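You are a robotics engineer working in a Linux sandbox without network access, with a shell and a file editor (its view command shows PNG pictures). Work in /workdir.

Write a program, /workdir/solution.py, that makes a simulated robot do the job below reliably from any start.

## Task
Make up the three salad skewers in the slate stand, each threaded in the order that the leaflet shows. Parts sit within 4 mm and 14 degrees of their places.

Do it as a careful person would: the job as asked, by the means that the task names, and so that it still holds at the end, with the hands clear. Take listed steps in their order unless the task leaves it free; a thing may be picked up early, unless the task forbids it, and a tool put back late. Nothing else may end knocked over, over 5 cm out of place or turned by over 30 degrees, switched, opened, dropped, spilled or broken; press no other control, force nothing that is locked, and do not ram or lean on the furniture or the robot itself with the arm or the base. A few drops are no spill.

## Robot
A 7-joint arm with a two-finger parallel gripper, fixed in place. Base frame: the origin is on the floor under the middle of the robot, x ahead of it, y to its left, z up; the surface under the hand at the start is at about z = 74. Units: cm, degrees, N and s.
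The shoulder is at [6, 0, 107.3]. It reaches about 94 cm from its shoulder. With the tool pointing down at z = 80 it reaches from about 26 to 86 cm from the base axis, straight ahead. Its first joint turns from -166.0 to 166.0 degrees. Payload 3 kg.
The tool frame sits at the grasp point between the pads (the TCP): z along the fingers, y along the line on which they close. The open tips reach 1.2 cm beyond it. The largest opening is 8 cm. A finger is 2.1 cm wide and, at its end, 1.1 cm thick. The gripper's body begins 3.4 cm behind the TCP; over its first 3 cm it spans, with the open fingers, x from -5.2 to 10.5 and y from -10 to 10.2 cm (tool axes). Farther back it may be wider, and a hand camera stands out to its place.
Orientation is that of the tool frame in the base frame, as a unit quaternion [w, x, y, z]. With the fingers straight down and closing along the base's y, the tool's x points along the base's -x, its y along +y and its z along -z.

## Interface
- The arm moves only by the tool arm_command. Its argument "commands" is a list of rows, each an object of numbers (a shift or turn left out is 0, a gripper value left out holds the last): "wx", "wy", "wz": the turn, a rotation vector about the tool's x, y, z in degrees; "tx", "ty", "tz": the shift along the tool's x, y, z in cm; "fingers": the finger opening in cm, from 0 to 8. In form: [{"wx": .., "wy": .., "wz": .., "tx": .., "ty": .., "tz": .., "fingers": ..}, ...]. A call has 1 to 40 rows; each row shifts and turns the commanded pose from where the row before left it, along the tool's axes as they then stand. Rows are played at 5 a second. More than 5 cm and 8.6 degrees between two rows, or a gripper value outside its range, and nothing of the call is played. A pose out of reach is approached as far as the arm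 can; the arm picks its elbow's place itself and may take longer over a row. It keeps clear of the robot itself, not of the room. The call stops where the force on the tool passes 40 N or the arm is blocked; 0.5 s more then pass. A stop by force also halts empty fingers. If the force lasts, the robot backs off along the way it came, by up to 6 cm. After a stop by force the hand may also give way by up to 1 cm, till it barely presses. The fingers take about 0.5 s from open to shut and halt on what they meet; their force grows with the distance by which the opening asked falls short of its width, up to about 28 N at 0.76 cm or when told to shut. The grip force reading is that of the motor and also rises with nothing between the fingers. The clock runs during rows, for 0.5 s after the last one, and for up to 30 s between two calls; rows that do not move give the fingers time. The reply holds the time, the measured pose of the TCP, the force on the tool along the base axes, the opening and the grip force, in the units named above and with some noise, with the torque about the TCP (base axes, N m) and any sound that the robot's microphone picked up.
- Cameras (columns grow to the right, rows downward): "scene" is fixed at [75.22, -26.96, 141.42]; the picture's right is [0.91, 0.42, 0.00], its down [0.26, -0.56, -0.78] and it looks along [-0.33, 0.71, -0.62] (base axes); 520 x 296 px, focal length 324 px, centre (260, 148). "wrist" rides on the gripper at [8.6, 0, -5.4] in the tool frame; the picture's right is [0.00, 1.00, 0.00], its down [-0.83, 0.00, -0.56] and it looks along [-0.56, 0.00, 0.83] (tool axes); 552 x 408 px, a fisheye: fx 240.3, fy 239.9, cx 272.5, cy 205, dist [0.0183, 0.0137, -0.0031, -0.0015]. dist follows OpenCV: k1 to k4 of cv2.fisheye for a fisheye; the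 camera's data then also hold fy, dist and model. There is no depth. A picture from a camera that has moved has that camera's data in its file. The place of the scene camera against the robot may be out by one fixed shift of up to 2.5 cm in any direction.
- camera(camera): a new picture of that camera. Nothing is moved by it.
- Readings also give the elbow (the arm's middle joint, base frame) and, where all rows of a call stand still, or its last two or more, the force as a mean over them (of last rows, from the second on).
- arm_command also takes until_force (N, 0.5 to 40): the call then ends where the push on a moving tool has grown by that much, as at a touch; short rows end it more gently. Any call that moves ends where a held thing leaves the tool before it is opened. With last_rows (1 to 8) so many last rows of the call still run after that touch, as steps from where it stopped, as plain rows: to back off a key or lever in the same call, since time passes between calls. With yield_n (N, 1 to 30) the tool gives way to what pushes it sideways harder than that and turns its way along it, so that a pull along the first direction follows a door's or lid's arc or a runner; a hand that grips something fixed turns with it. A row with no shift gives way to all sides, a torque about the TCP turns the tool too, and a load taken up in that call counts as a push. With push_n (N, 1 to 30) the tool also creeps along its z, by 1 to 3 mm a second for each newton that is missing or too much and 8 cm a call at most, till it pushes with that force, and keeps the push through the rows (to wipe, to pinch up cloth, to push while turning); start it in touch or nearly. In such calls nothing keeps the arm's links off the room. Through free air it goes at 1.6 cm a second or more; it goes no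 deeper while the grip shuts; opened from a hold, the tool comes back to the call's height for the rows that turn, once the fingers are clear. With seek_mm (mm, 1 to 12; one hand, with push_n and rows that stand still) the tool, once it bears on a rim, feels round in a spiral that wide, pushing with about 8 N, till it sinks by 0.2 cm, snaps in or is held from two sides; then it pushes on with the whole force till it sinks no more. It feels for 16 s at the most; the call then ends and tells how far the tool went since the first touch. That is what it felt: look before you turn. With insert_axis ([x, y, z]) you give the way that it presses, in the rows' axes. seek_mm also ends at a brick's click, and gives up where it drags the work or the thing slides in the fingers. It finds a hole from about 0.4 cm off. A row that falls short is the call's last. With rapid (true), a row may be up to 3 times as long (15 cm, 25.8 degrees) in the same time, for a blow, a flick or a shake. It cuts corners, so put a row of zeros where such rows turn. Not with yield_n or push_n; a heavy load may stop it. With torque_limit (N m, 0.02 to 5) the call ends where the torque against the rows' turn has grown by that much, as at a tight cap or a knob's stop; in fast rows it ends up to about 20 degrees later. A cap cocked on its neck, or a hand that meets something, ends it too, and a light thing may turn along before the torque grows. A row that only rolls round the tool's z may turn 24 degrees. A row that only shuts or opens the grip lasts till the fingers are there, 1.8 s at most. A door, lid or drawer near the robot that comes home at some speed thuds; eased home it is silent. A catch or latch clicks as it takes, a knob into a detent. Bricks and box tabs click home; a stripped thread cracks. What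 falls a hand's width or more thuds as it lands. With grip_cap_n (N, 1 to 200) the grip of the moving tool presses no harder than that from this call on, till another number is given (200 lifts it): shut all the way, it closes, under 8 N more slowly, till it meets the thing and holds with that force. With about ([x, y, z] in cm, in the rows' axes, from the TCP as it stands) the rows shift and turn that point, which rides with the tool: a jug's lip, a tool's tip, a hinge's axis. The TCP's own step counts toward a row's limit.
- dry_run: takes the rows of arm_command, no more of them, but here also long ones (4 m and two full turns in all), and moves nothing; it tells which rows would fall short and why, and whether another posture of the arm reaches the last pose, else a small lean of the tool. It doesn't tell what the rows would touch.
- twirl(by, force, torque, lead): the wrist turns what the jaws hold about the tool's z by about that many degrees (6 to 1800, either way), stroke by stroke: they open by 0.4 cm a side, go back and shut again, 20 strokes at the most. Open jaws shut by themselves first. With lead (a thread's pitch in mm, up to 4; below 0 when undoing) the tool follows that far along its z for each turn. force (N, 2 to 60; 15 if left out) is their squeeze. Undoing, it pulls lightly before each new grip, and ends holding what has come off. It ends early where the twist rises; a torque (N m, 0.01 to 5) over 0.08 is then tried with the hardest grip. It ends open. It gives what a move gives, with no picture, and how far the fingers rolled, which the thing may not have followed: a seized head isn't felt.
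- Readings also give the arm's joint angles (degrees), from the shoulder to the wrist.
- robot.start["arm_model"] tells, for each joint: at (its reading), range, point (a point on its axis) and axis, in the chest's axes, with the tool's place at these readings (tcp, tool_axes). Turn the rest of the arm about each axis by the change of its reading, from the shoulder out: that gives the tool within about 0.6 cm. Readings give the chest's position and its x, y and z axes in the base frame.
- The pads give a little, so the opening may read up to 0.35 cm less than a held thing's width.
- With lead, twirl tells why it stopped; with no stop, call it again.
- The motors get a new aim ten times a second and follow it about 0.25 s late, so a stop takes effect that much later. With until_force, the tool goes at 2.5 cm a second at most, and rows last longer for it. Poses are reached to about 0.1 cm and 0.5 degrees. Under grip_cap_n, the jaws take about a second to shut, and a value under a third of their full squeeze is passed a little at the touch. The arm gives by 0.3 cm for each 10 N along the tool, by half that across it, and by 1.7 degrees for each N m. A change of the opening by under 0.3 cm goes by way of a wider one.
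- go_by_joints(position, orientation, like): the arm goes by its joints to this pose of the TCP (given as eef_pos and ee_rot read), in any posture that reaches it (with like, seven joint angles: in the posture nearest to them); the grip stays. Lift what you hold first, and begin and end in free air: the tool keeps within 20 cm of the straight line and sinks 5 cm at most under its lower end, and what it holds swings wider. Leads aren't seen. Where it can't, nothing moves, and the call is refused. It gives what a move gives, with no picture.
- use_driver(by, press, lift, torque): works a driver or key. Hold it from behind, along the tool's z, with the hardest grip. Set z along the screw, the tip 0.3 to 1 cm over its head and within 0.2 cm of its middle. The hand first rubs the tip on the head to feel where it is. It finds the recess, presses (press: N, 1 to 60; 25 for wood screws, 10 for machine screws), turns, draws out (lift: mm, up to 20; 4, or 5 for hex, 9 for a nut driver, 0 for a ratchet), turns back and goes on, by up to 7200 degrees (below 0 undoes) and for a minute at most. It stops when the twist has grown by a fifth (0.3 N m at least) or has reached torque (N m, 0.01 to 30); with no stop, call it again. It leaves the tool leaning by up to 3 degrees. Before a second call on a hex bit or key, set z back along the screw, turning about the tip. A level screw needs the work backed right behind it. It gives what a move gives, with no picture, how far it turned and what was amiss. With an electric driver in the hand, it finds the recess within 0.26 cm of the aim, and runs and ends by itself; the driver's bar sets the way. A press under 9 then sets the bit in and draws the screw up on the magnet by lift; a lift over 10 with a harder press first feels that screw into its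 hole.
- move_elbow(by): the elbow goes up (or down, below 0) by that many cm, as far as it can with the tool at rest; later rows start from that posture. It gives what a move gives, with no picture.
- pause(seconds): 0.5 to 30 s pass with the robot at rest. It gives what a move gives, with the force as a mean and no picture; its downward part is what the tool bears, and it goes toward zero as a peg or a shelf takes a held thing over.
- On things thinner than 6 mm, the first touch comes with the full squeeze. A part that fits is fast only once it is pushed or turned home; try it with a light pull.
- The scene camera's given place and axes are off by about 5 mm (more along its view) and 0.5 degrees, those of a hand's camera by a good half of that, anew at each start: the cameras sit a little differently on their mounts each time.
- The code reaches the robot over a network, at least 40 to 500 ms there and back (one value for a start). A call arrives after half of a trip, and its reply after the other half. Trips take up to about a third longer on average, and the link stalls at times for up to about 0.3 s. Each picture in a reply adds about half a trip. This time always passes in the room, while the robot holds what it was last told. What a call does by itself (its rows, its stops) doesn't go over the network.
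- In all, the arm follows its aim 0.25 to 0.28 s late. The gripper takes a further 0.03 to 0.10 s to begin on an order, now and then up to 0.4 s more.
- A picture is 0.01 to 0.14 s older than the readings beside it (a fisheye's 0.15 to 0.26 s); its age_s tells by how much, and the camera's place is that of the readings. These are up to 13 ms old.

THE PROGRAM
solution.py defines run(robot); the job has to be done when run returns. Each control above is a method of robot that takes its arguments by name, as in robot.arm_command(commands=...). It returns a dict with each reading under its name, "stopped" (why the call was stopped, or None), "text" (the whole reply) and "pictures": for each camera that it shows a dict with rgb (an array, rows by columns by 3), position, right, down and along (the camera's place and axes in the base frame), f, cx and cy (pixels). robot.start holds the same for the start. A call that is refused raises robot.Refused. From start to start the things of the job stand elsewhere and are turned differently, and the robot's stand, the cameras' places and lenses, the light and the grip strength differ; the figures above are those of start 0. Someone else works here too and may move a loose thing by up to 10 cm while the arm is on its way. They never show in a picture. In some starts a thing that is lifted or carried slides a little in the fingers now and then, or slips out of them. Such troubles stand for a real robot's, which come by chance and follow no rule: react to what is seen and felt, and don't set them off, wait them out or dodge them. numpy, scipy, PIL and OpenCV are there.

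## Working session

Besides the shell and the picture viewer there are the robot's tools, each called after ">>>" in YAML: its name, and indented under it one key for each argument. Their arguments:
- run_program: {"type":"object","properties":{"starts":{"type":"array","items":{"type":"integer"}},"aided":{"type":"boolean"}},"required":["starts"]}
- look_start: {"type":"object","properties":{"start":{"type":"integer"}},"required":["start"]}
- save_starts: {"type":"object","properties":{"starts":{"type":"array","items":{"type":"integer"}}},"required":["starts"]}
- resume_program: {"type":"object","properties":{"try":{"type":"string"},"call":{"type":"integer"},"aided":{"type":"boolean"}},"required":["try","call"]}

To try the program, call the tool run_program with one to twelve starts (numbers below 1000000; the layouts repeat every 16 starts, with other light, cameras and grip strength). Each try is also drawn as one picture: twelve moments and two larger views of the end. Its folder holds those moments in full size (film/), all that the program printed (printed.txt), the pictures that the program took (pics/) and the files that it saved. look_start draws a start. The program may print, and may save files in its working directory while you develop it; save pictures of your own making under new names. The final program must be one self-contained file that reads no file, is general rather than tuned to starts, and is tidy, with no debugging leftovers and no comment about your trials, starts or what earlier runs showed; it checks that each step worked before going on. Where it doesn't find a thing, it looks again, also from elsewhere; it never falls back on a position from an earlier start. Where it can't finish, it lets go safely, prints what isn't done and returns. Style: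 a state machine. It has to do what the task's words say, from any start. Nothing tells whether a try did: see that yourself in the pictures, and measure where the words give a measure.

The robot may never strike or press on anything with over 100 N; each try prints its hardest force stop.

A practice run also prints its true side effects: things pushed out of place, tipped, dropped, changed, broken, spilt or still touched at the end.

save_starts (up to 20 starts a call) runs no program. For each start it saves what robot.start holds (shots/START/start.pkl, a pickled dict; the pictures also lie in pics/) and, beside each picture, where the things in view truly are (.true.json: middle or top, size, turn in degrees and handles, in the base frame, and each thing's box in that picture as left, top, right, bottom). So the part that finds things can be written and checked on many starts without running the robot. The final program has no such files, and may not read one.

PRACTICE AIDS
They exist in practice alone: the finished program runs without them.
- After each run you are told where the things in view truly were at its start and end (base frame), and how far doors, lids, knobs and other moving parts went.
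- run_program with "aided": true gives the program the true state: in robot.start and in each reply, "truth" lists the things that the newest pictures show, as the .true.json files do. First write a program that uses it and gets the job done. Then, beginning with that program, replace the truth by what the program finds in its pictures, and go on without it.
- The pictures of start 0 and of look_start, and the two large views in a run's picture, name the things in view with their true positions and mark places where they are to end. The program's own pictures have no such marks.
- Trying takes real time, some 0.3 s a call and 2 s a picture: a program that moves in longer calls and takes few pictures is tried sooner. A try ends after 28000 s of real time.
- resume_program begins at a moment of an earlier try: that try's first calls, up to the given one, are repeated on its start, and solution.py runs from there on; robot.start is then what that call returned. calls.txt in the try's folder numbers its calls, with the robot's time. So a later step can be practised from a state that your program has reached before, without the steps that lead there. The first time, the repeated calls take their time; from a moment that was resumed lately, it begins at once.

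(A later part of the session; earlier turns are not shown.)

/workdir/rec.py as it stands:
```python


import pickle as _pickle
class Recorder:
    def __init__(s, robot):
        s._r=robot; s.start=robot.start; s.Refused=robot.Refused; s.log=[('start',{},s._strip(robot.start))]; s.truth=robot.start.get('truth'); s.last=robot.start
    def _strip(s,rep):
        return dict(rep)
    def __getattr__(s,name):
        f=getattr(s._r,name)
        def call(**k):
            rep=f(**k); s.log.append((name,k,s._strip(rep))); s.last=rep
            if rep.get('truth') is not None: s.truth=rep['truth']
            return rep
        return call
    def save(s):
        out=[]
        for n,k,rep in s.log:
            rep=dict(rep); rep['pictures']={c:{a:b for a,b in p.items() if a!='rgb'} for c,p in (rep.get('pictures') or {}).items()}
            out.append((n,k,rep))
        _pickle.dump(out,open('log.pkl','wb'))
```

>>> run_program:
  starts: [17,19,20,22,23,24,25,26,27,28,29,31]
  aided: true

```text
start 17: the program ran to its end; ended at 1122 s after 620 calls; force stops 0; side effects: none; picture: runs/015_start17/film.png
truly, at the start (base frame, cm): steel skewer middle [1.0, 75.4, 82.5], turned 64.0 degrees; steel skewer middle [2.9, 79.5, 82.5], turned 64.0 degrees; steel skewer middle [4.9, 83.5, 82.5], turned 64.0 degrees; cucumber chunk middle [33.2, 63.7, 74.7], turned 146.0 degrees; cheese cube middle [28.7, 38.7, 75.0], turned 171.0 degrees; cherry tomato middle [50.3, 40.0, 76.3], turned 110.0 degrees; carrot chunk middle [33.5, 75.4, 74.6], turned -33.0 degrees; black olive middle [41.1, 27.6, 75.0], turned -70.0 degrees; carrot chunk middle [43.5, 40.9, 75.8], turned 8.0 degrees; cherry tomato middle [40.0, 56.3, 76.3], turned -42.0 degrees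; cucumber chunk middle [35.6, 42.0, 75.9], turned 125.0 degrees; black olive middle [61.1, 38.6, 76.2], turned 155.0 degrees; cheese cube middle [64.0, 51.3, 75.0], turned 92.0 degrees; cheese cube middle [57.5, 48.7, 76.2], turned -29.0 degrees; black olive middle [49.0, 58.1, 76.2], turned 115.0 degrees; carrot chunk middle [61.9, 46.7, 75.8], turned 177.0 degrees
truly, at the end (base frame, cm): steel skewer middle [15.6, 69.3, 82.5], turned 135.0 degrees; cucumber chunk middle [15.6, 69.3, 79.7], turned -7.0 degrees; cheese cube middle [15.5, 69.3, 81.4], turned 135.0 degrees; cherry tomato middle [15.6, 69.3, 83.5], turned 22.0 degrees; carrot chunk middle [21.1, 63.7, 79.6], turned 128.0 degrees; black olive middle [15.6, 69.3, 87.0], turned -68.0 degrees; carrot chunk middle [15.6, 69.2, 85.3], turned -80.0 degrees; cucumber chunk middle [27.1, 58.2, 85.1], turned 34.0 degrees; black olive middle [21.1, 63.6, 85.0], turned 67.0 degrees; cheese cube middle [21.2, 63.7, 87.1], turned 45.0 degrees; cheese cube middle [27.0, 58.1, 80.0], turned -136.0 degrees; cucumber chunk middle [21.2, 63.7, 83.3], turned 11.0 degrees; cherry tomato middle [27.0, 58.2, 86.9], turned 3.0 degrees; slate stand middle [21.2, 63.6, 75.7], turned -45.0 degrees; white garnish board middle [47.7, 43.5, 74.6], turned -45.0 degrees; skewer leaflet middle [48.2, 87.6, 87.3], turned -57.0 degrees
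[248] take_piece: no free way for the arm 
[530] take_piece: no free way for the arm 
[620] stacks [5, 5, 5] 4

start 19: the program ran to its end; ended at 922 s after 573 calls; force stops 0; side effects: none; picture: runs/015_start19/film.png
truly, at the start (base frame, cm): steel skewer middle [4.9, 76.8, 82.5], turned 42.0 degrees; steel skewer middle [8.3, 79.8, 82.5], turned 42.0 degrees; steel skewer middle [11.7, 82.8, 82.5], turned 42.0 degrees; cucumber chunk middle [65.1, 33.0, 75.9], turned 44.0 degrees; cheese cube middle [55.7, 48.9, 76.2], turned 134.0 degrees; cherry tomato middle [21.3, 53.0, 75.1], turned -166.0 degrees; carrot chunk middle [66.1, 62.4, 74.6], turned 115.0 degrees; black olive middle [41.4, 24.3, 75.0], turned 68.0 degrees; carrot chunk middle [53.4, 37.0, 75.8], turned 56.0 degrees; cherry tomato middle [40.7, 48.2, 76.3], turned -61.0 degrees; cucumber chunk middle [35.7, 42.8, 75.9], turned -146.0 degrees; black olive middle [37.1, 29.8, 75.0], turned -109.0 degrees; cheese cube middle [69.9, 34.3, 75.0], turned 98.0 degrees; cheese cube middle [49.2, 48.1, 76.2], turned -93.0 degrees; black olive middle [45.3, 32.2, 76.2], turned -177.0 degrees; carrot chunk middle [24.9, 46.4, 74.6], turned 104.0 degrees
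truly, at the end (base frame, cm): steel skewer middle [24.8, 60.1, 82.5], turned 135.0 degrees; steel skewer middle [30.4, 54.5, 82.5], turned -45.0 degrees; cucumber chunk middle [24.8, 60.1, 83.3], turned 119.0 degrees; cheese cube middle [19.1, 65.7, 81.4], turned -135.0 degrees; cherry tomato middle [21.3, 53.0, 75.1], turned -166.0 degrees; carrot chunk middle [66.1, 62.4, 74.6], turned 115.0 degrees; black olive middle [41.4, 24.3, 75.0], turned 68.0 degrees; carrot chunk middle [30.4, 54.4, 83.7], turned 146.0 degrees; cherry tomato middle [19.1, 65.7, 83.5], turned -151.0 degrees; cucumber chunk middle [35.7, 42.8, 75.9], turned -146.0 degrees; black olive middle [37.1, 29.8, 75.0], turned -109.0 degrees; cheese cube middle [69.9, 34.3, 75.0], turned 98.0 degrees; cheese cube middle [30.4, 54.4, 80.0], turned -45.0 degrees; black olive middle [30.4, 54.4, 82.0], turned -87.0 degrees; carrot chunk middle [24.7, 60.1, 79.6], turned 72.0 degrees; cucumber chunk middle [19.0, 65.7, 79.7], turned 86.0 degrees
[173] take_piece: no free way for the arm 
[408] take_piece: no free way for the arm 
[573] stacks [3, 3, 3] 11

start 20: the program ran to its end; ended at 1217 s after 652 calls; force stops 0; side effects: tomato bit is still touched; picture: runs/015_start20/film.png
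truly, at the start (base frame, cm): steel skewer middle [-2.0, 71.3, 82.5], turned 77.0 degrees; steel skewer middle [-1.0, 75.7, 82.5], turned 77.0 degrees; steel skewer middle [0.1, 80.1, 82.5], turned 77.0 degrees; cucumber chunk middle [26.5, 54.9, 74.7], turned 20.0 degrees; cheese cube middle [24.3, 61.2, 75.0], turned -30.0 degrees; cherry tomato middle [23.9, 28.4, 75.2], turned 140.0 degrees; carrot chunk middle [45.5, 20.9, 75.8], turned 37.0 degrees; black olive middle [28.7, 60.1, 75.0], turned -140.0 degrees; carrot chunk middle [67.8, 46.2, 74.6], turned -83.0 degrees; cherry tomato middle [65.5, 28.7, 75.1], turned -127.0 degrees; cucumber chunk middle [36.1, 61.4, 74.7], turned -57.0 degrees; black olive middle [34.2, 50.4, 76.2], turned 152.0 degrees; cheese cube middle [48.7, 52.5, 75.0], turned 86.0 degrees; cheese cube middle [32.5, 20.9, 75.0], turned 2.0 degrees; black olive middle [36.3, 30.8, 76.2], turned -105.0 degrees; carrot chunk middle [33.8, 34.1, 75.8], turned 144.0 degrees
truly, at the end (base frame, cm): steel skewer middle [14.1, 56.6, 82.5], turned -46.0 degrees; steel skewer middle [19.8, 50.9, 82.5], turned 135.0 degrees; cucumber chunk middle [14.1, 56.5, 83.3], turned 5.0 degrees; cheese cube middle [8.4, 62.3, 81.4], turned -45.0 degrees; cherry tomato middle [23.8, 27.9, 88.8], turned 142.0 degrees; carrot chunk middle [8.5, 62.3, 85.3], turned -53.0 degrees; black olive middle [8.4, 62.3, 87.0], turned -169.0 degrees; carrot chunk middle [14.1, 56.6, 79.6], turned -8.0 degrees; cucumber chunk middle [8.5, 62.3, 79.7], turned 155.0 degrees; cheese cube middle [14.1, 56.6, 87.1], turned -44.0 degrees; cheese cube middle [19.8, 50.9, 80.0], turned -137.0 degrees; black olive middle [19.9, 50.9, 82.0], turned 154.0 degrees; carrot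 chunk middle [19.8, 50.9, 83.7], turned 54.0 degrees; cucumber chunk middle [19.9, 51.0, 85.1], turned -114.0 degrees; white garnish board middle [40.7, 36.4, 74.6], turned -45.0 degrees; slate stand middle [14.1, 56.6, 75.7], turned -45.0 degrees
[539] thread: the rod or the held cheese doesn't show 
[627] set_down: no free way for the arm 
[652] stacks [5, 5, 4] 11

start 22: the program ran to its end; ended at 959 s after 534 calls; force stops 0; side effects: none; picture: runs/015_start22/film.png
truly, at the start (base frame, cm): steel skewer middle [2.8, 71.7, 82.5], turned 73.0 degrees; steel skewer middle [4.2, 76.0, 82.5], turned 73.0 degrees; steel skewer middle [5.5, 80.2, 82.5], turned 73.0 degrees; cucumber chunk middle [39.1, 46.1, 75.9], turned 20.0 degrees; cheese cube middle [11.1, 41.1, 75.0], turned -65.0 degrees; cherry tomato middle [28.2, 24.3, 75.1], turned 116.0 degrees; carrot chunk middle [37.7, 30.3, 75.8], turned 167.0 degrees; black olive middle [40.7, 25.1, 76.2], turned 70.0 degrees; carrot chunk middle [16.2, 44.2, 74.6], turned -158.0 degrees; cherry tomato middle [27.9, 68.9, 75.1], turned 25.0 degrees; cucumber chunk middle [57.9, 41.9, 74.7], turned 135.0 degrees; black olive middle [34.6, 57.8, 75.0], turned 109.0 degrees; cheese cube middle [34.7, 36.7, 76.2], turned 116.0 degrees; cheese cube middle [36.7, 53.0, 76.2], turned -67.0 degrees; black olive middle [39.9, 35.5, 76.2], turned -26.0 degrees; carrot chunk middle [28.0, 41.6, 75.8], turned -52.0 degrees
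truly, at the end (base frame, cm): steel skewer middle [8.5, 62.2, 82.5], turned -45.0 degrees; cucumber chunk middle [19.8, 51.0, 85.1], turned -69.0 degrees; cheese cube middle [8.4, 62.2, 81.4], turned 135.0 degrees; cherry tomato middle [19.8, 50.9, 86.9], turned 115.0 degrees; carrot chunk middle [8.5, 62.2, 85.3], turned -105.0 degrees; black olive middle [19.9, 51.0, 82.0], turned 159.0 degrees; carrot chunk middle [14.1, 56.6, 79.6], turned -171.0 degrees; cherry tomato middle [8.5, 62.2, 83.5], turned 10.0 degrees; cucumber chunk middle [14.1, 56.5, 83.3], turned 135.0 degrees; black olive middle [8.5, 62.2, 87.0], turned 67.0 degrees; cheese cube middle [19.9, 51.0, 80.0], turned 44.0 degrees; cheese cube middle [14.1, 56.5, 87.1], turned -136.0 degrees; black olive middle [14.0, 56.5, 85.0], turned 68.0 degrees; carrot chunk middle [19.8, 50.9, 83.7], turned -143.0 degrees; cucumber chunk middle [8.4, 62.2, 79.7], turned 164.0 degrees; cherry tomato middle [14.1, 56.5, 81.4], turned 112.0 degrees
[534] stacks [5, 5, 5] 1

start 23: the program ran to its end; ended at 1018 s after 562 calls; force stops 0; side effects: none; picture: runs/015_start23/film.png
truly, at the start (base frame, cm): steel skewer middle [44.9, 59.2, 82.5], turned 16.0 degrees; steel skewer middle [49.2, 60.5, 82.5], turned 16.0 degrees; steel skewer middle [53.5, 61.7, 82.5], turned 16.0 degrees; cucumber chunk middle [61.7, 8.9, 75.9], turned 167.0 degrees; cheese cube middle [54.8, 32.3, 75.0], turned 61.0 degrees; cherry tomato middle [34.8, 26.7, 75.1], turned -65.0 degrees; carrot chunk middle [43.2, -17.2, 75.8], turned 130.0 degrees; black olive middle [57.8, -11.4, 76.2], turned 32.0 degrees; carrot chunk middle [36.2, -16.5, 75.8], turned 51.0 degrees; cherry tomato middle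 [38.8, -6.9, 76.3], turned 18.0 degrees; cucumber chunk middle [67.2, -12.8, 74.7], turned 78.0 degrees; black olive middle [46.1, -10.9, 76.2], turned -100.0 degrees; cheese cube middle [34.2, 22.1, 75.0], turned -164.0 degrees; cheese cube middle [50.0, -7.1, 76.2], turned 115.0 degrees; black olive middle [53.5, -14.2, 76.2], turned -73.0 degrees; carrot chunk middle [57.9, 16.6, 74.6], turned -113.0 degrees
truly, at the end (base frame, cm): cucumber chunk middle [45.0, 27.0, 85.1], turned 17.0 degrees; cheese cube middle [44.9, 43.0, 81.4], turned -90.0 degrees; cherry tomato middle [44.9, 43.0, 83.5], turned -111.0 degrees; black olive middle [44.9, 35.0, 85.0], turned -60.0 degrees; carrot chunk middle [45.0, 35.0, 79.6], turned -37.0 degrees; cucumber chunk middle [44.9, 43.0, 79.7], turned -42.0 degrees; black olive middle [45.0, 43.0, 87.0], turned -29.0 degrees; cheese cube middle [44.9, 35.0, 87.1], turned -180.0 degrees; cheese cube middle [45.1, 27.0, 80.0], turned -180.0 degrees; carrot chunk middle [44.9, 42.9, 85.3], turned 158.0 degrees; cucumber chunk middle [45.1, 35.1, 83.3], turned 158.0 degrees; cherry tomato middle [45.0, 26.9, 86.9], turned 116.0 degrees; slate stand middle [45.0, 35.0, 75.7], turned -90.0 degrees; white garnish board middle [47.9, -2.8, 74.6], turned -89.0 degrees; skewer leaflet middle [77.9, 45.8, 87.3], turned -109.0 degrees; white skewer holder middle [49.2, 60.5, 75.7], turned 16.0 degrees
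[287] thread: no free way for the arm 
[562] stacks [5, 5, 5] 2

start 24: the program ran to its end; ended at 1070 s after 579 calls; force stops 0; side effects: none; picture: runs/015_start24/film.png
truly, at the start (base frame, cm): steel skewer middle [10.2, 59.0, 82.5], turned 38.0 degrees; steel skewer middle [13.7, 61.8, 82.5], turned 38.0 degrees; steel skewer middle [17.2, 64.5, 82.5], turned 38.0 degrees; cucumber chunk middle [44.2, 53.0, 74.7], turned 98.0 degrees; cheese cube middle [53.2, 11.6, 76.2], turned 128.0 degrees; cherry tomato middle [38.0, 38.7, 75.3], turned -18.0 degrees; carrot chunk middle [52.4, 31.7, 75.8], turned 149.0 degrees; black olive middle [36.8, 50.6, 75.0], turned 107.0 degrees; carrot chunk middle [57.0, 20.1, 75.8], turned 154.0 degrees; cherry tomato middle [54.7, 47.2, 76.3], turned -40.0 degrees; cucumber chunk middle [78.6, 33.8, 74.7], turned -68.0 degrees; black olive middle [65.4, 12.2, 74.9], turned 43.0 degrees; cheese cube middle [35.2, 25.0, 75.0], turned 140.0 degrees; cheese cube middle [46.1, 14.3, 75.0], turned 99.0 degrees; black olive middle [67.1, 27.6, 76.2], turned 93.0 degrees; carrot chunk middle [55.4, 39.4, 75.8], turned 128.0 degrees
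truly, at the end (base frame, cm): steel skewer middle [22.6, 55.1, 82.5], turned -46.0 degrees; cucumber chunk middle [28.4, 49.6, 83.3], turned 53.0 degrees; cheese cube middle [34.0, 43.8, 80.0], turned -133.0 degrees; cherry tomato middle [34.0, 43.8, 86.9], turned -23.0 degrees; black olive middle [28.3, 49.5, 85.0], turned -72.0 degrees; carrot chunk middle [22.6, 55.0, 85.3], turned 66.0 degrees; cherry tomato middle [22.6, 55.1, 83.5], turned -130.0 degrees; cucumber chunk middle [22.6, 55.1, 79.7], turned 143.0 degrees; black olive middle [22.7, 55.1, 87.0], turned 68.0 degrees; cheese cube middle [28.3, 49.4, 87.1], turned 135.0 degrees; cheese cube middle [22.7, 55.1, 81.4], turned -45.0 degrees; carrot chunk middle [28.3, 49.5, 79.6], turned 37.0 degrees; cucumber chunk middle [34.0, 43.9, 85.1], turned -148.0 degrees; slate stand middle [28.3, 49.5, 75.7], turned -45.0 degrees; white garnish board middle [54.4, 30.1, 74.6], turned -44.0 degrees; white skewer holder middle [13.7, 61.8, 75.7], turned 38.0 degrees
[579] stacks [5, 5, 5] 1

start 25: the program ran to its end; ended at 958 s after 606 calls; force stops 0; side effects: none; picture: runs/015_start25/film.png
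truly, at the start (base frame, cm): steel skewer middle [20.1, 72.0, 82.5], turned 40.0 degrees; steel skewer middle [23.5, 74.9, 82.5], turned 40.0 degrees; steel skewer middle [26.9, 77.8, 82.5], turned 40.0 degrees; cucumber chunk middle [51.0, 20.2, 75.9], turned 33.0 degrees; cheese cube middle [45.2, 50.8, 75.0], turned -145.0 degrees; cherry tomato middle [42.3, 60.1, 75.1], turned -59.0 degrees; carrot chunk middle [63.4, 27.9, 75.8], turned 105.0 degrees; black olive middle [54.9, 15.8, 76.2], turned 127.0 degrees; carrot chunk middle [69.8, 51.0, 74.6], turned 118.0 degrees; cherry tomato middle [57.8, 32.2, 76.3], turned 54.0 degrees; cucumber chunk middle [61.2, 17.7, 75.9], turned 87.0 degrees; black olive middle [54.9, 48.9, 76.2], turned 6.0 degrees; cheese cube middle [44.8, 22.3, 75.0], turned -112.0 degrees; cheese cube middle [80.7, 30.2, 75.0], turned 112.0 degrees; black olive middle [60.7, 46.0, 76.2], turned 171.0 degrees; carrot chunk middle [30.4, 42.1, 74.6], turned -9.0 degrees
truly, at the end (base frame, cm): steel skewer middle [26.1, 58.7, 82.5], turned -45.0 degrees; cucumber chunk middle [37.5, 47.4, 85.1], turned -59.0 degrees; cheese cube middle [37.5, 47.4, 80.0], turned 43.0 degrees; cherry tomato middle [26.1, 58.7, 83.5], turned -89.0 degrees; black olive middle [26.2, 58.8, 87.0], turned 37.0 degrees; carrot chunk middle [31.8, 53.0, 79.6], turned -48.0 degrees; cherry tomato middle [37.4, 47.4, 86.9], turned -35.0 degrees; cucumber chunk middle [26.2, 58.8, 79.7], turned -4.0 degrees; cheese cube middle [26.2, 58.7, 81.4], turned -135.0 degrees; cheese cube middle [31.9, 53.0, 87.1], turned 45.0 degrees; black olive middle [31.9, 53.1, 85.0], turned 79.0 degrees; carrot chunk middle [26.2, 58.7, 85.3], turned -23.0 degrees; cucumber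 chunk middle [31.8, 53.0, 83.3], turned -55.0 degrees; slate stand middle [31.8, 53.0, 75.7], turned -45.0 degrees; white garnish board middle [58.3, 32.9, 74.6], turned -45.0 degrees; white skewer holder middle [23.6, 74.7, 75.7], turned 40.0 degrees
[251] take_piece: the fingers met something beside the cheese 
[606] stacks [5, 5, 5] 2

start 26: the program ran to its end; ended at 1268 s after 629 calls; force stops 0; side effects: none; picture: runs/015_start26/film.png
truly, at the start (base frame, cm): steel skewer middle [12.6, 69.0, 82.5], turned 73.0 degrees; steel skewer middle [14.0, 73.3, 82.5], turned 73.0 degrees; steel skewer middle [15.3, 77.6, 82.5], turned 73.0 degrees; cucumber chunk middle [31.6, 65.4, 74.7], turned -131.0 degrees; cheese cube middle [33.9, 39.5, 75.0], turned -29.0 degrees; cherry tomato middle [44.9, 54.8, 75.1], turned 118.0 degrees; carrot chunk middle [54.9, 25.3, 75.8], turned -112.0 degrees; black olive middle [52.3, 54.2, 74.9], turned 33.0 degrees; carrot chunk middle [22.2, 51.1, 74.6], turned 101.0 degrees; cherry tomato middle [55.9, 48.9, 76.3], turned 121.0 degrees; cucumber chunk middle [36.3, 60.8, 74.7], turned 116.0 degrees; black olive middle [60.1, 19.3, 76.2], turned 37.0 degrees; cheese cube middle [71.4, 38.0, 76.2], turned 119.0 degrees; cheese cube middle [72.9, 33.6, 76.2], turned 162.0 degrees; black olive middle [50.4, 23.0, 76.2], turned -60.0 degrees; carrot chunk middle [38.0, 35.6, 75.8], turned -111.0 degrees
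truly, at the end (base frame, cm): steel skewer middle [22.6, 62.2, 82.5], turned 135.0 degrees; cucumber chunk middle [28.3, 56.5, 83.3], turned -131.0 degrees; cheese cube middle [22.6, 62.2, 81.4], turned -45.0 degrees; black olive middle [22.6, 62.3, 87.0], turned 68.0 degrees; carrot chunk middle [22.7, 62.2, 85.3], turned 102.0 degrees; cherry tomato middle [22.6, 62.2, 83.5], turned -148.0 degrees; cucumber chunk middle [22.6, 62.2, 79.7], turned 103.0 degrees; black olive middle [28.3, 56.7, 85.0], turned 119.0 degrees; cheese cube middle [33.9, 50.8, 80.0], turned -135.0 degrees; cheese cube middle [28.3, 56.6, 87.1], turned -134.0 degrees; carrot chunk middle [28.2, 56.5, 79.6], turned -20.0 degrees; cucumber chunk middle [33.7, 50.7, 85.1], turned -119.0 degrees; cherry tomato middle [33.7, 50.6, 86.9], turned -157.0 degrees; slate stand middle [28.3, 56.6, 75.7], turned -45.0 degrees; white garnish board middle [55.1, 34.3, 74.6], turned -47.0 degrees; skewer leaflet middle [54.4, 79.7, 87.3], turned -54.0 degrees
[629] stacks [5, 5, 5] 1

start 27: the program ran to its end; ended at 1298 s after 695 calls; force stops 0; side effects: none; picture: runs/015_start27/film.png
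truly, at the start (base frame, cm): steel skewer middle [11.9, 69.3, 82.5], turned 79.0 degrees; steel skewer middle [12.7, 73.7, 82.5], turned 79.0 degrees; steel skewer middle [13.6, 78.1, 82.5], turned 79.0 degrees; cucumber chunk middle [43.9, 58.3, 74.7], turned -47.0 degrees; cheese cube middle [53.7, 52.3, 76.2], turned -137.0 degrees; cherry tomato middle [68.1, 20.3, 75.2], turned -85.0 degrees; carrot chunk middle [67.7, 30.1, 75.8], turned 178.0 degrees; black olive middle [55.0, 32.1, 76.2], turned 140.0 degrees; carrot chunk middle [59.5, 16.0, 74.6], turned 33.0 degrees; cherry tomato middle [50.4, 59.6, 75.1], turned 156.0 degrees; cucumber chunk middle [62.8, 43.0, 75.9], turned -136.0 degrees; black olive middle [78.3, 44.0, 75.0], turned -132.0 degrees; cheese cube middle [51.1, 48.4, 76.2], turned 50.0 degrees; cheese cube middle [60.3, 27.1, 76.2], turned -2.0 degrees; black olive middle [75.0, 33.7, 75.0], turned -116.0 degrees; carrot chunk middle [60.2, 54.4, 75.8], turned -40.0 degrees
truly, at the end (base frame, cm): steel skewer middle [26.2, 65.7, 82.5], turned 135.0 degrees; cucumber chunk middle [26.1, 65.7, 79.7], turned -63.0 degrees; cheese cube middle [37.4, 54.4, 80.0], turned -135.0 degrees; cherry tomato middle [37.2, 54.2, 86.9], turned -158.0 degrees; carrot chunk middle [31.8, 60.1, 79.6], turned -92.0 degrees; black olive middle [26.2, 65.8, 87.0], turned 50.0 degrees; carrot chunk middle [26.3, 65.8, 85.3], turned 116.0 degrees; cherry tomato middle [31.9, 60.1, 81.4], turned 112.0 degrees; cucumber chunk middle [31.9, 60.2, 83.3], turned 134.0 degrees; black olive middle [37.3, 54.3, 82.0], turned 65.0 degrees; cheese cube middle [26.2, 65.8, 81.4], turned -46.0 degrees; cheese cube middle [31.8, 60.1, 87.1], turned -135.0 degrees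; black olive middle [31.8, 60.2, 85.0], turned -17.0 degrees; cucumber chunk middle [37.2, 54.2, 85.1], turned 79.0 degrees; cherry tomato middle [26.2, 65.8, 83.5], turned 134.0 degrees; slate stand middle [31.8, 60.1, 75.7], turned -45.0 degrees
[652] thread: the tip doesn't find the bore of the tomato 
[695] stacks [5, 5, 5] 2

start 28: the program ran to its end; ended at 876 s after 588 calls; force stops 0; side effects: none; picture: runs/015_start28/film.png
truly, at the start (base frame, cm): steel skewer middle [18.6, 69.8, 82.5], turned 53.0 degrees; steel skewer middle [21.3, 73.4, 82.5], turned 53.0 degrees; steel skewer middle [24.0, 77.0, 82.5], turned 53.0 degrees; cucumber chunk middle [50.2, 44.1, 75.9], turned 37.0 degrees; cheese cube middle [68.1, 40.7, 75.0], turned 72.0 degrees; cherry tomato middle [32.0, 27.2, 75.1], turned 124.0 degrees; carrot chunk middle [43.8, 60.0, 74.6], turned -34.0 degrees; black olive middle [45.2, 15.5, 75.0], turned -67.0 degrees; carrot chunk middle [63.9, 19.4, 75.8], turned 151.0 degrees; cherry tomato middle [56.4, 19.9, 76.3], turned 9.0 degrees; cucumber chunk middle [72.8, 26.6, 75.9], turned -75.0 degrees; black olive middle [45.6, 53.4, 75.0], turned 75.0 degrees; cheese cube middle [27.3, 41.2, 75.0], turned -105.0 degrees; cheese cube middle [64.7, 38.4, 76.2], turned 150.0 degrees; black olive middle [73.0, 34.6, 75.0], turned 158.0 degrees; carrot chunk middle [44.9, 38.7, 75.8], turned 51.0 degrees
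truly, at the end (base frame, cm): steel skewer middle [22.6, 55.2, 82.5], turned 135.0 degrees; cucumber chunk middle [28.0, 49.3, 83.3], turned -53.0 degrees; cheese cube middle [28.0, 49.2, 87.1], turned 45.0 degrees; cherry tomato middle [33.8, 43.7, 86.9], turned -12.0 degrees; carrot chunk middle [28.2, 49.3, 79.6], turned -66.0 degrees; black olive middle [22.7, 55.1, 87.0], turned -81.0 degrees; cherry tomato middle [22.6, 55.1, 83.5], turned 100.0 degrees; cucumber chunk middle [33.9, 43.9, 85.1], turned -163.0 degrees; cheese cube middle [33.9, 43.9, 80.0], turned -135.0 degrees; cheese cube middle [22.6, 55.1, 81.4], turned 135.0 degrees; black olive middle [28.0, 49.3, 85.0], turned 159.0 degrees; carrot chunk middle [22.7, 55.1, 85.3], turned -23.0 degrees; cucumber chunk middle [22.7, 55.1, 79.7], turned -77.0 degrees; slate stand middle [28.3, 49.5, 75.7], turned -45.0 degrees; white garnish board middle [54.8, 29.3, 74.6], turned -45.0 degrees; skewer leaflet middle [54.4, 72.8, 87.3], turned -38.0 degrees
[498] take_piece: no free way for the arm 
[505] take_piece: no free way for the arm 
[588] stacks [5, 5, 5] 3

start 29: the program ran to its end; ended at 252 s after 202 calls; force stops 0; side effects: skewer is still touched; picture: runs/015_start29/film.png
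truly, at the start (base frame, cm): steel skewer middle [16.5, 70.0, 82.5], turned 58.0 degrees; steel skewer middle [18.9, 73.8, 82.5], turned 58.0 degrees; steel skewer middle [21.3, 77.6, 82.5], turned 58.0 degrees; cucumber chunk middle [30.3, 36.2, 74.7], turned -151.0 degrees; cheese cube middle [43.2, 44.1, 76.2], turned -135.0 degrees; cherry tomato middle [53.9, 29.7, 76.3], turned 132.0 degrees; carrot chunk middle [26.0, 65.7, 74.6], turned 71.0 degrees; black olive middle [42.9, 55.8, 75.0], turned -59.0 degrees; carrot chunk middle [67.4, 47.9, 74.6], turned 104.0 degrees; cherry tomato middle [53.5, 21.8, 76.3], turned -160.0 degrees; cucumber chunk middle [73.2, 37.3, 74.7], turned -26.0 degrees; black olive middle [51.6, 9.2, 75.0], turned 11.0 degrees; cheese cube middle [63.5, 32.8, 76.2], turned 151.0 degrees; cheese cube middle [70.0, 43.3, 75.0], turned 111.0 degrees; black olive middle [48.0, 24.3, 76.2], turned 35.0 degrees; carrot chunk middle [41.7, 49.4, 74.6], turned 111.0 degrees
truly, at the end (base frame, cm): steel skewer middle [19.1, 58.7, 82.5], turned -45.0 degrees; steel skewer middle [18.5, 59.3, 98.1], turned -44.0 degrees; steel skewer middle [21.3, 77.6, 82.5], turned 58.0 degrees; cucumber chunk middle [30.3, 36.2, 74.7], turned -151.0 degrees; cheese cube middle [43.2, 44.1, 76.2], turned -135.0 degrees; cherry tomato middle [53.9, 29.7, 76.3], turned 132.0 degrees; carrot chunk middle [26.0, 65.7, 74.6], turned 71.0 degrees; black olive middle [42.9, 55.8, 75.0], turned -59.0 degrees; carrot chunk middle [67.4, 47.9, 74.6], turned 104.0 degrees; cherry tomato middle [53.5, 21.8, 76.3], turned -160.0 degrees; cucumber chunk middle [73.2, 37.3, 74.7], turned -26.0 degrees; black olive middle [51.6, 9.2, 75.0], turned 11.0 degrees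; cheese cube middle [63.5, 32.8, 76.2], turned 151.0 degrees; cheese cube middle [70.0, 43.3, 75.0], turned 111.0 degrees; black olive middle [48.0, 24.3, 76.2], turned 35.0 degrees; carrot chunk middle [41.7, 49.4, 74.6], turned 111.0 degrees
[84] check_skewer: the skewer doesn't stand in its socket 
[100] plant_skewer: the socket isn't where it was 
[202] stacks [0, 0, 0] 10

start 31: the program ran to its end; ended at 1131 s after 599 calls; force stops 0; side effects: none; picture: runs/015_start31/film.png
truly, at the start (base frame, cm): steel skewer middle [0.0, 69.8, 82.5], turned 15.0 degrees; steel skewer middle [4.3, 71.0, 82.5], turned 15.0 degrees; steel skewer middle [8.7, 72.1, 82.5], turned 15.0 degrees; cucumber chunk middle [32.0, 44.6, 74.7], turned -169.0 degrees; cheese cube middle [44.1, 31.7, 76.2], turned 157.0 degrees; cherry tomato middle [58.8, 40.9, 75.1], turned 44.0 degrees; carrot chunk middle [20.6, 71.0, 74.6], turned 7.0 degrees; black olive middle [4.0, 42.9, 75.0], turned 99.0 degrees; carrot chunk middle [18.1, 35.1, 74.6], turned -76.0 degrees; cherry tomato middle [55.2, 13.5, 75.2], turned -148.0 degrees; cucumber chunk middle [51.3, 27.3, 75.9], turned -137.0 degrees; black olive middle [10.0, 40.7, 75.0], turned 2.0 degrees; cheese cube middle [62.6, 32.0, 75.0], turned 23.0 degrees; cheese cube middle [19.7, 25.7, 75.0], turned 36.0 degrees; black olive middle [33.9, 34.5, 76.2], turned -39.0 degrees; carrot chunk middle [34.8, 9.5, 74.6], turned -139.0 degrees
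truly, at the end (base frame, cm): steel skewer middle [8.5, 55.2, 82.5], turned 135.0 degrees; cucumber chunk middle [8.5, 55.2, 79.7], turned 101.0 degrees; cheese cube middle [8.5, 55.2, 81.4], turned -134.0 degrees; cherry tomato middle [8.6, 55.2, 83.5], turned 136.0 degrees; carrot chunk middle [19.8, 43.8, 83.7], turned -82.0 degrees; black olive middle [19.7, 43.9, 82.0], turned 85.0 degrees; carrot chunk middle [8.5, 55.1, 85.3], turned -121.0 degrees; cherry tomato middle [14.1, 49.4, 81.4], turned -158.0 degrees; cucumber chunk middle [14.1, 49.5, 83.3], turned -48.0 degrees; black olive middle [8.6, 55.2, 87.0], turned 2.0 degrees; cheese cube middle [14.1, 49.4, 87.1], turned 45.0 degrees; cheese cube middle [19.8, 43.8, 80.0], turned 137.0 degrees; black olive middle [14.2, 49.5, 85.0], turned -129.0 degrees; carrot chunk middle [14.1, 49.6, 79.6], turned -139.0 degrees; cucumber chunk middle [19.8, 43.9, 85.1], turned -20.0 degrees; cherry tomato middle [19.8, 43.8, 86.9], turned 98.0 degrees
[19] find_stand: the stand's sockets don't show plainly 
[599] stacks [5, 5, 5] 2
```

```bash
cd /workdir && ls && wc -l src/*.py && cat mk.sh dbg.py
```

```text
cache.pkl
cache.py
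cal0.py
dbg.py
dev.py
e1.py
e2.py
e3.py
e4.py
e5.py
e6.py
e7.py
e8.py
geo.py
leaf_all.py
lib0.py
mk.sh
pics
rec.py
rect.py
runs
shots
solution.py
src
start0
t1.py
t10.py
t11.py
t12.py
t13.py
t14.py
t15.py
t16.py
t17.py
t18.py
t19.py
t2.py
t20.py
t21.py
t22.py
t23.py
t24.py
t3.py
t4.py
t5.py
t6.py
t7.py
t8.py
t9.py
tile.py
v
  278 src/a_base.py
  106 src/b_stand.py
  108 src/c_survey.py
  299 src/d_fine.py
  216 src/e_arm.py
  196 src/f_plan.py
  346 src/g_job.py
 1549 total
cat src/*.py rec.py "$@" > solution.py


np.set_printoptions(precision=2,suppress=True,linewidth=200)
_n=[0]; _lines=[]; _rec=[None,None]; _snap=[]
def LOG(*a):
    r=_rec[0]
    _lines.append('[%d p%d] '%(len(r.log)-1,sum(l[0]=='camera' for l in r.log))+' '.join('%.2f'%x if isinstance(x,float) else str(x) for x in a))
_print=print
def print(*a):
    LOG('!!',*a); j=_rec[1]; _snap.append((len(_rec[0].log)-1,copy.deepcopy(dict(scene=vars(j.scene),held=j.held,target=j.target,pose=j.arm.pose,socket=j.socket)))); _n[0]+=1
    if _n[0]<=2 or a[0]=='stacks': _print('[%d]'%(len(_rec[0].log)-1),*[str(x)[:90] if a[0]!='stacks' or x=='stacks' else [len(y) for y in x] for x in a],_n[0] if a[0]=='stacks' else '')
def run(robot):
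    import traceback
    robot=Recorder(robot); _rec[0]=robot
    job=Job(robot); _rec[1]=job
    try: job.run()
    except Exception: _print(traceback.format_exc()[-1500:])
    open('dbg.txt','w').write('\n'.join(_lines)+'\n'); robot.save()
    sc=job.scene
    def plain(x):
        if isinstance(x,(Piece,Skewer,Block,Solid)): return ('@',type(x).__name__,{k:plain(v) for k,v in vars(x).items()})
        if isinstance(x,dict): return {k:plain(v) for k,v in x.items()}
        if isinstance(x,list): return [plain(v) for v in x]
        return x
    _pickle.dump({i:plain(d) for i,d in _snap},open('snap.pkl','wb'))
    _pickle.dump(dict(mount=job.arm.mount,blocks=[b and (b.top,b.yaw) for b in (sc.stand,sc.board,sc.holder)]),open('meta.pkl','wb'))
```

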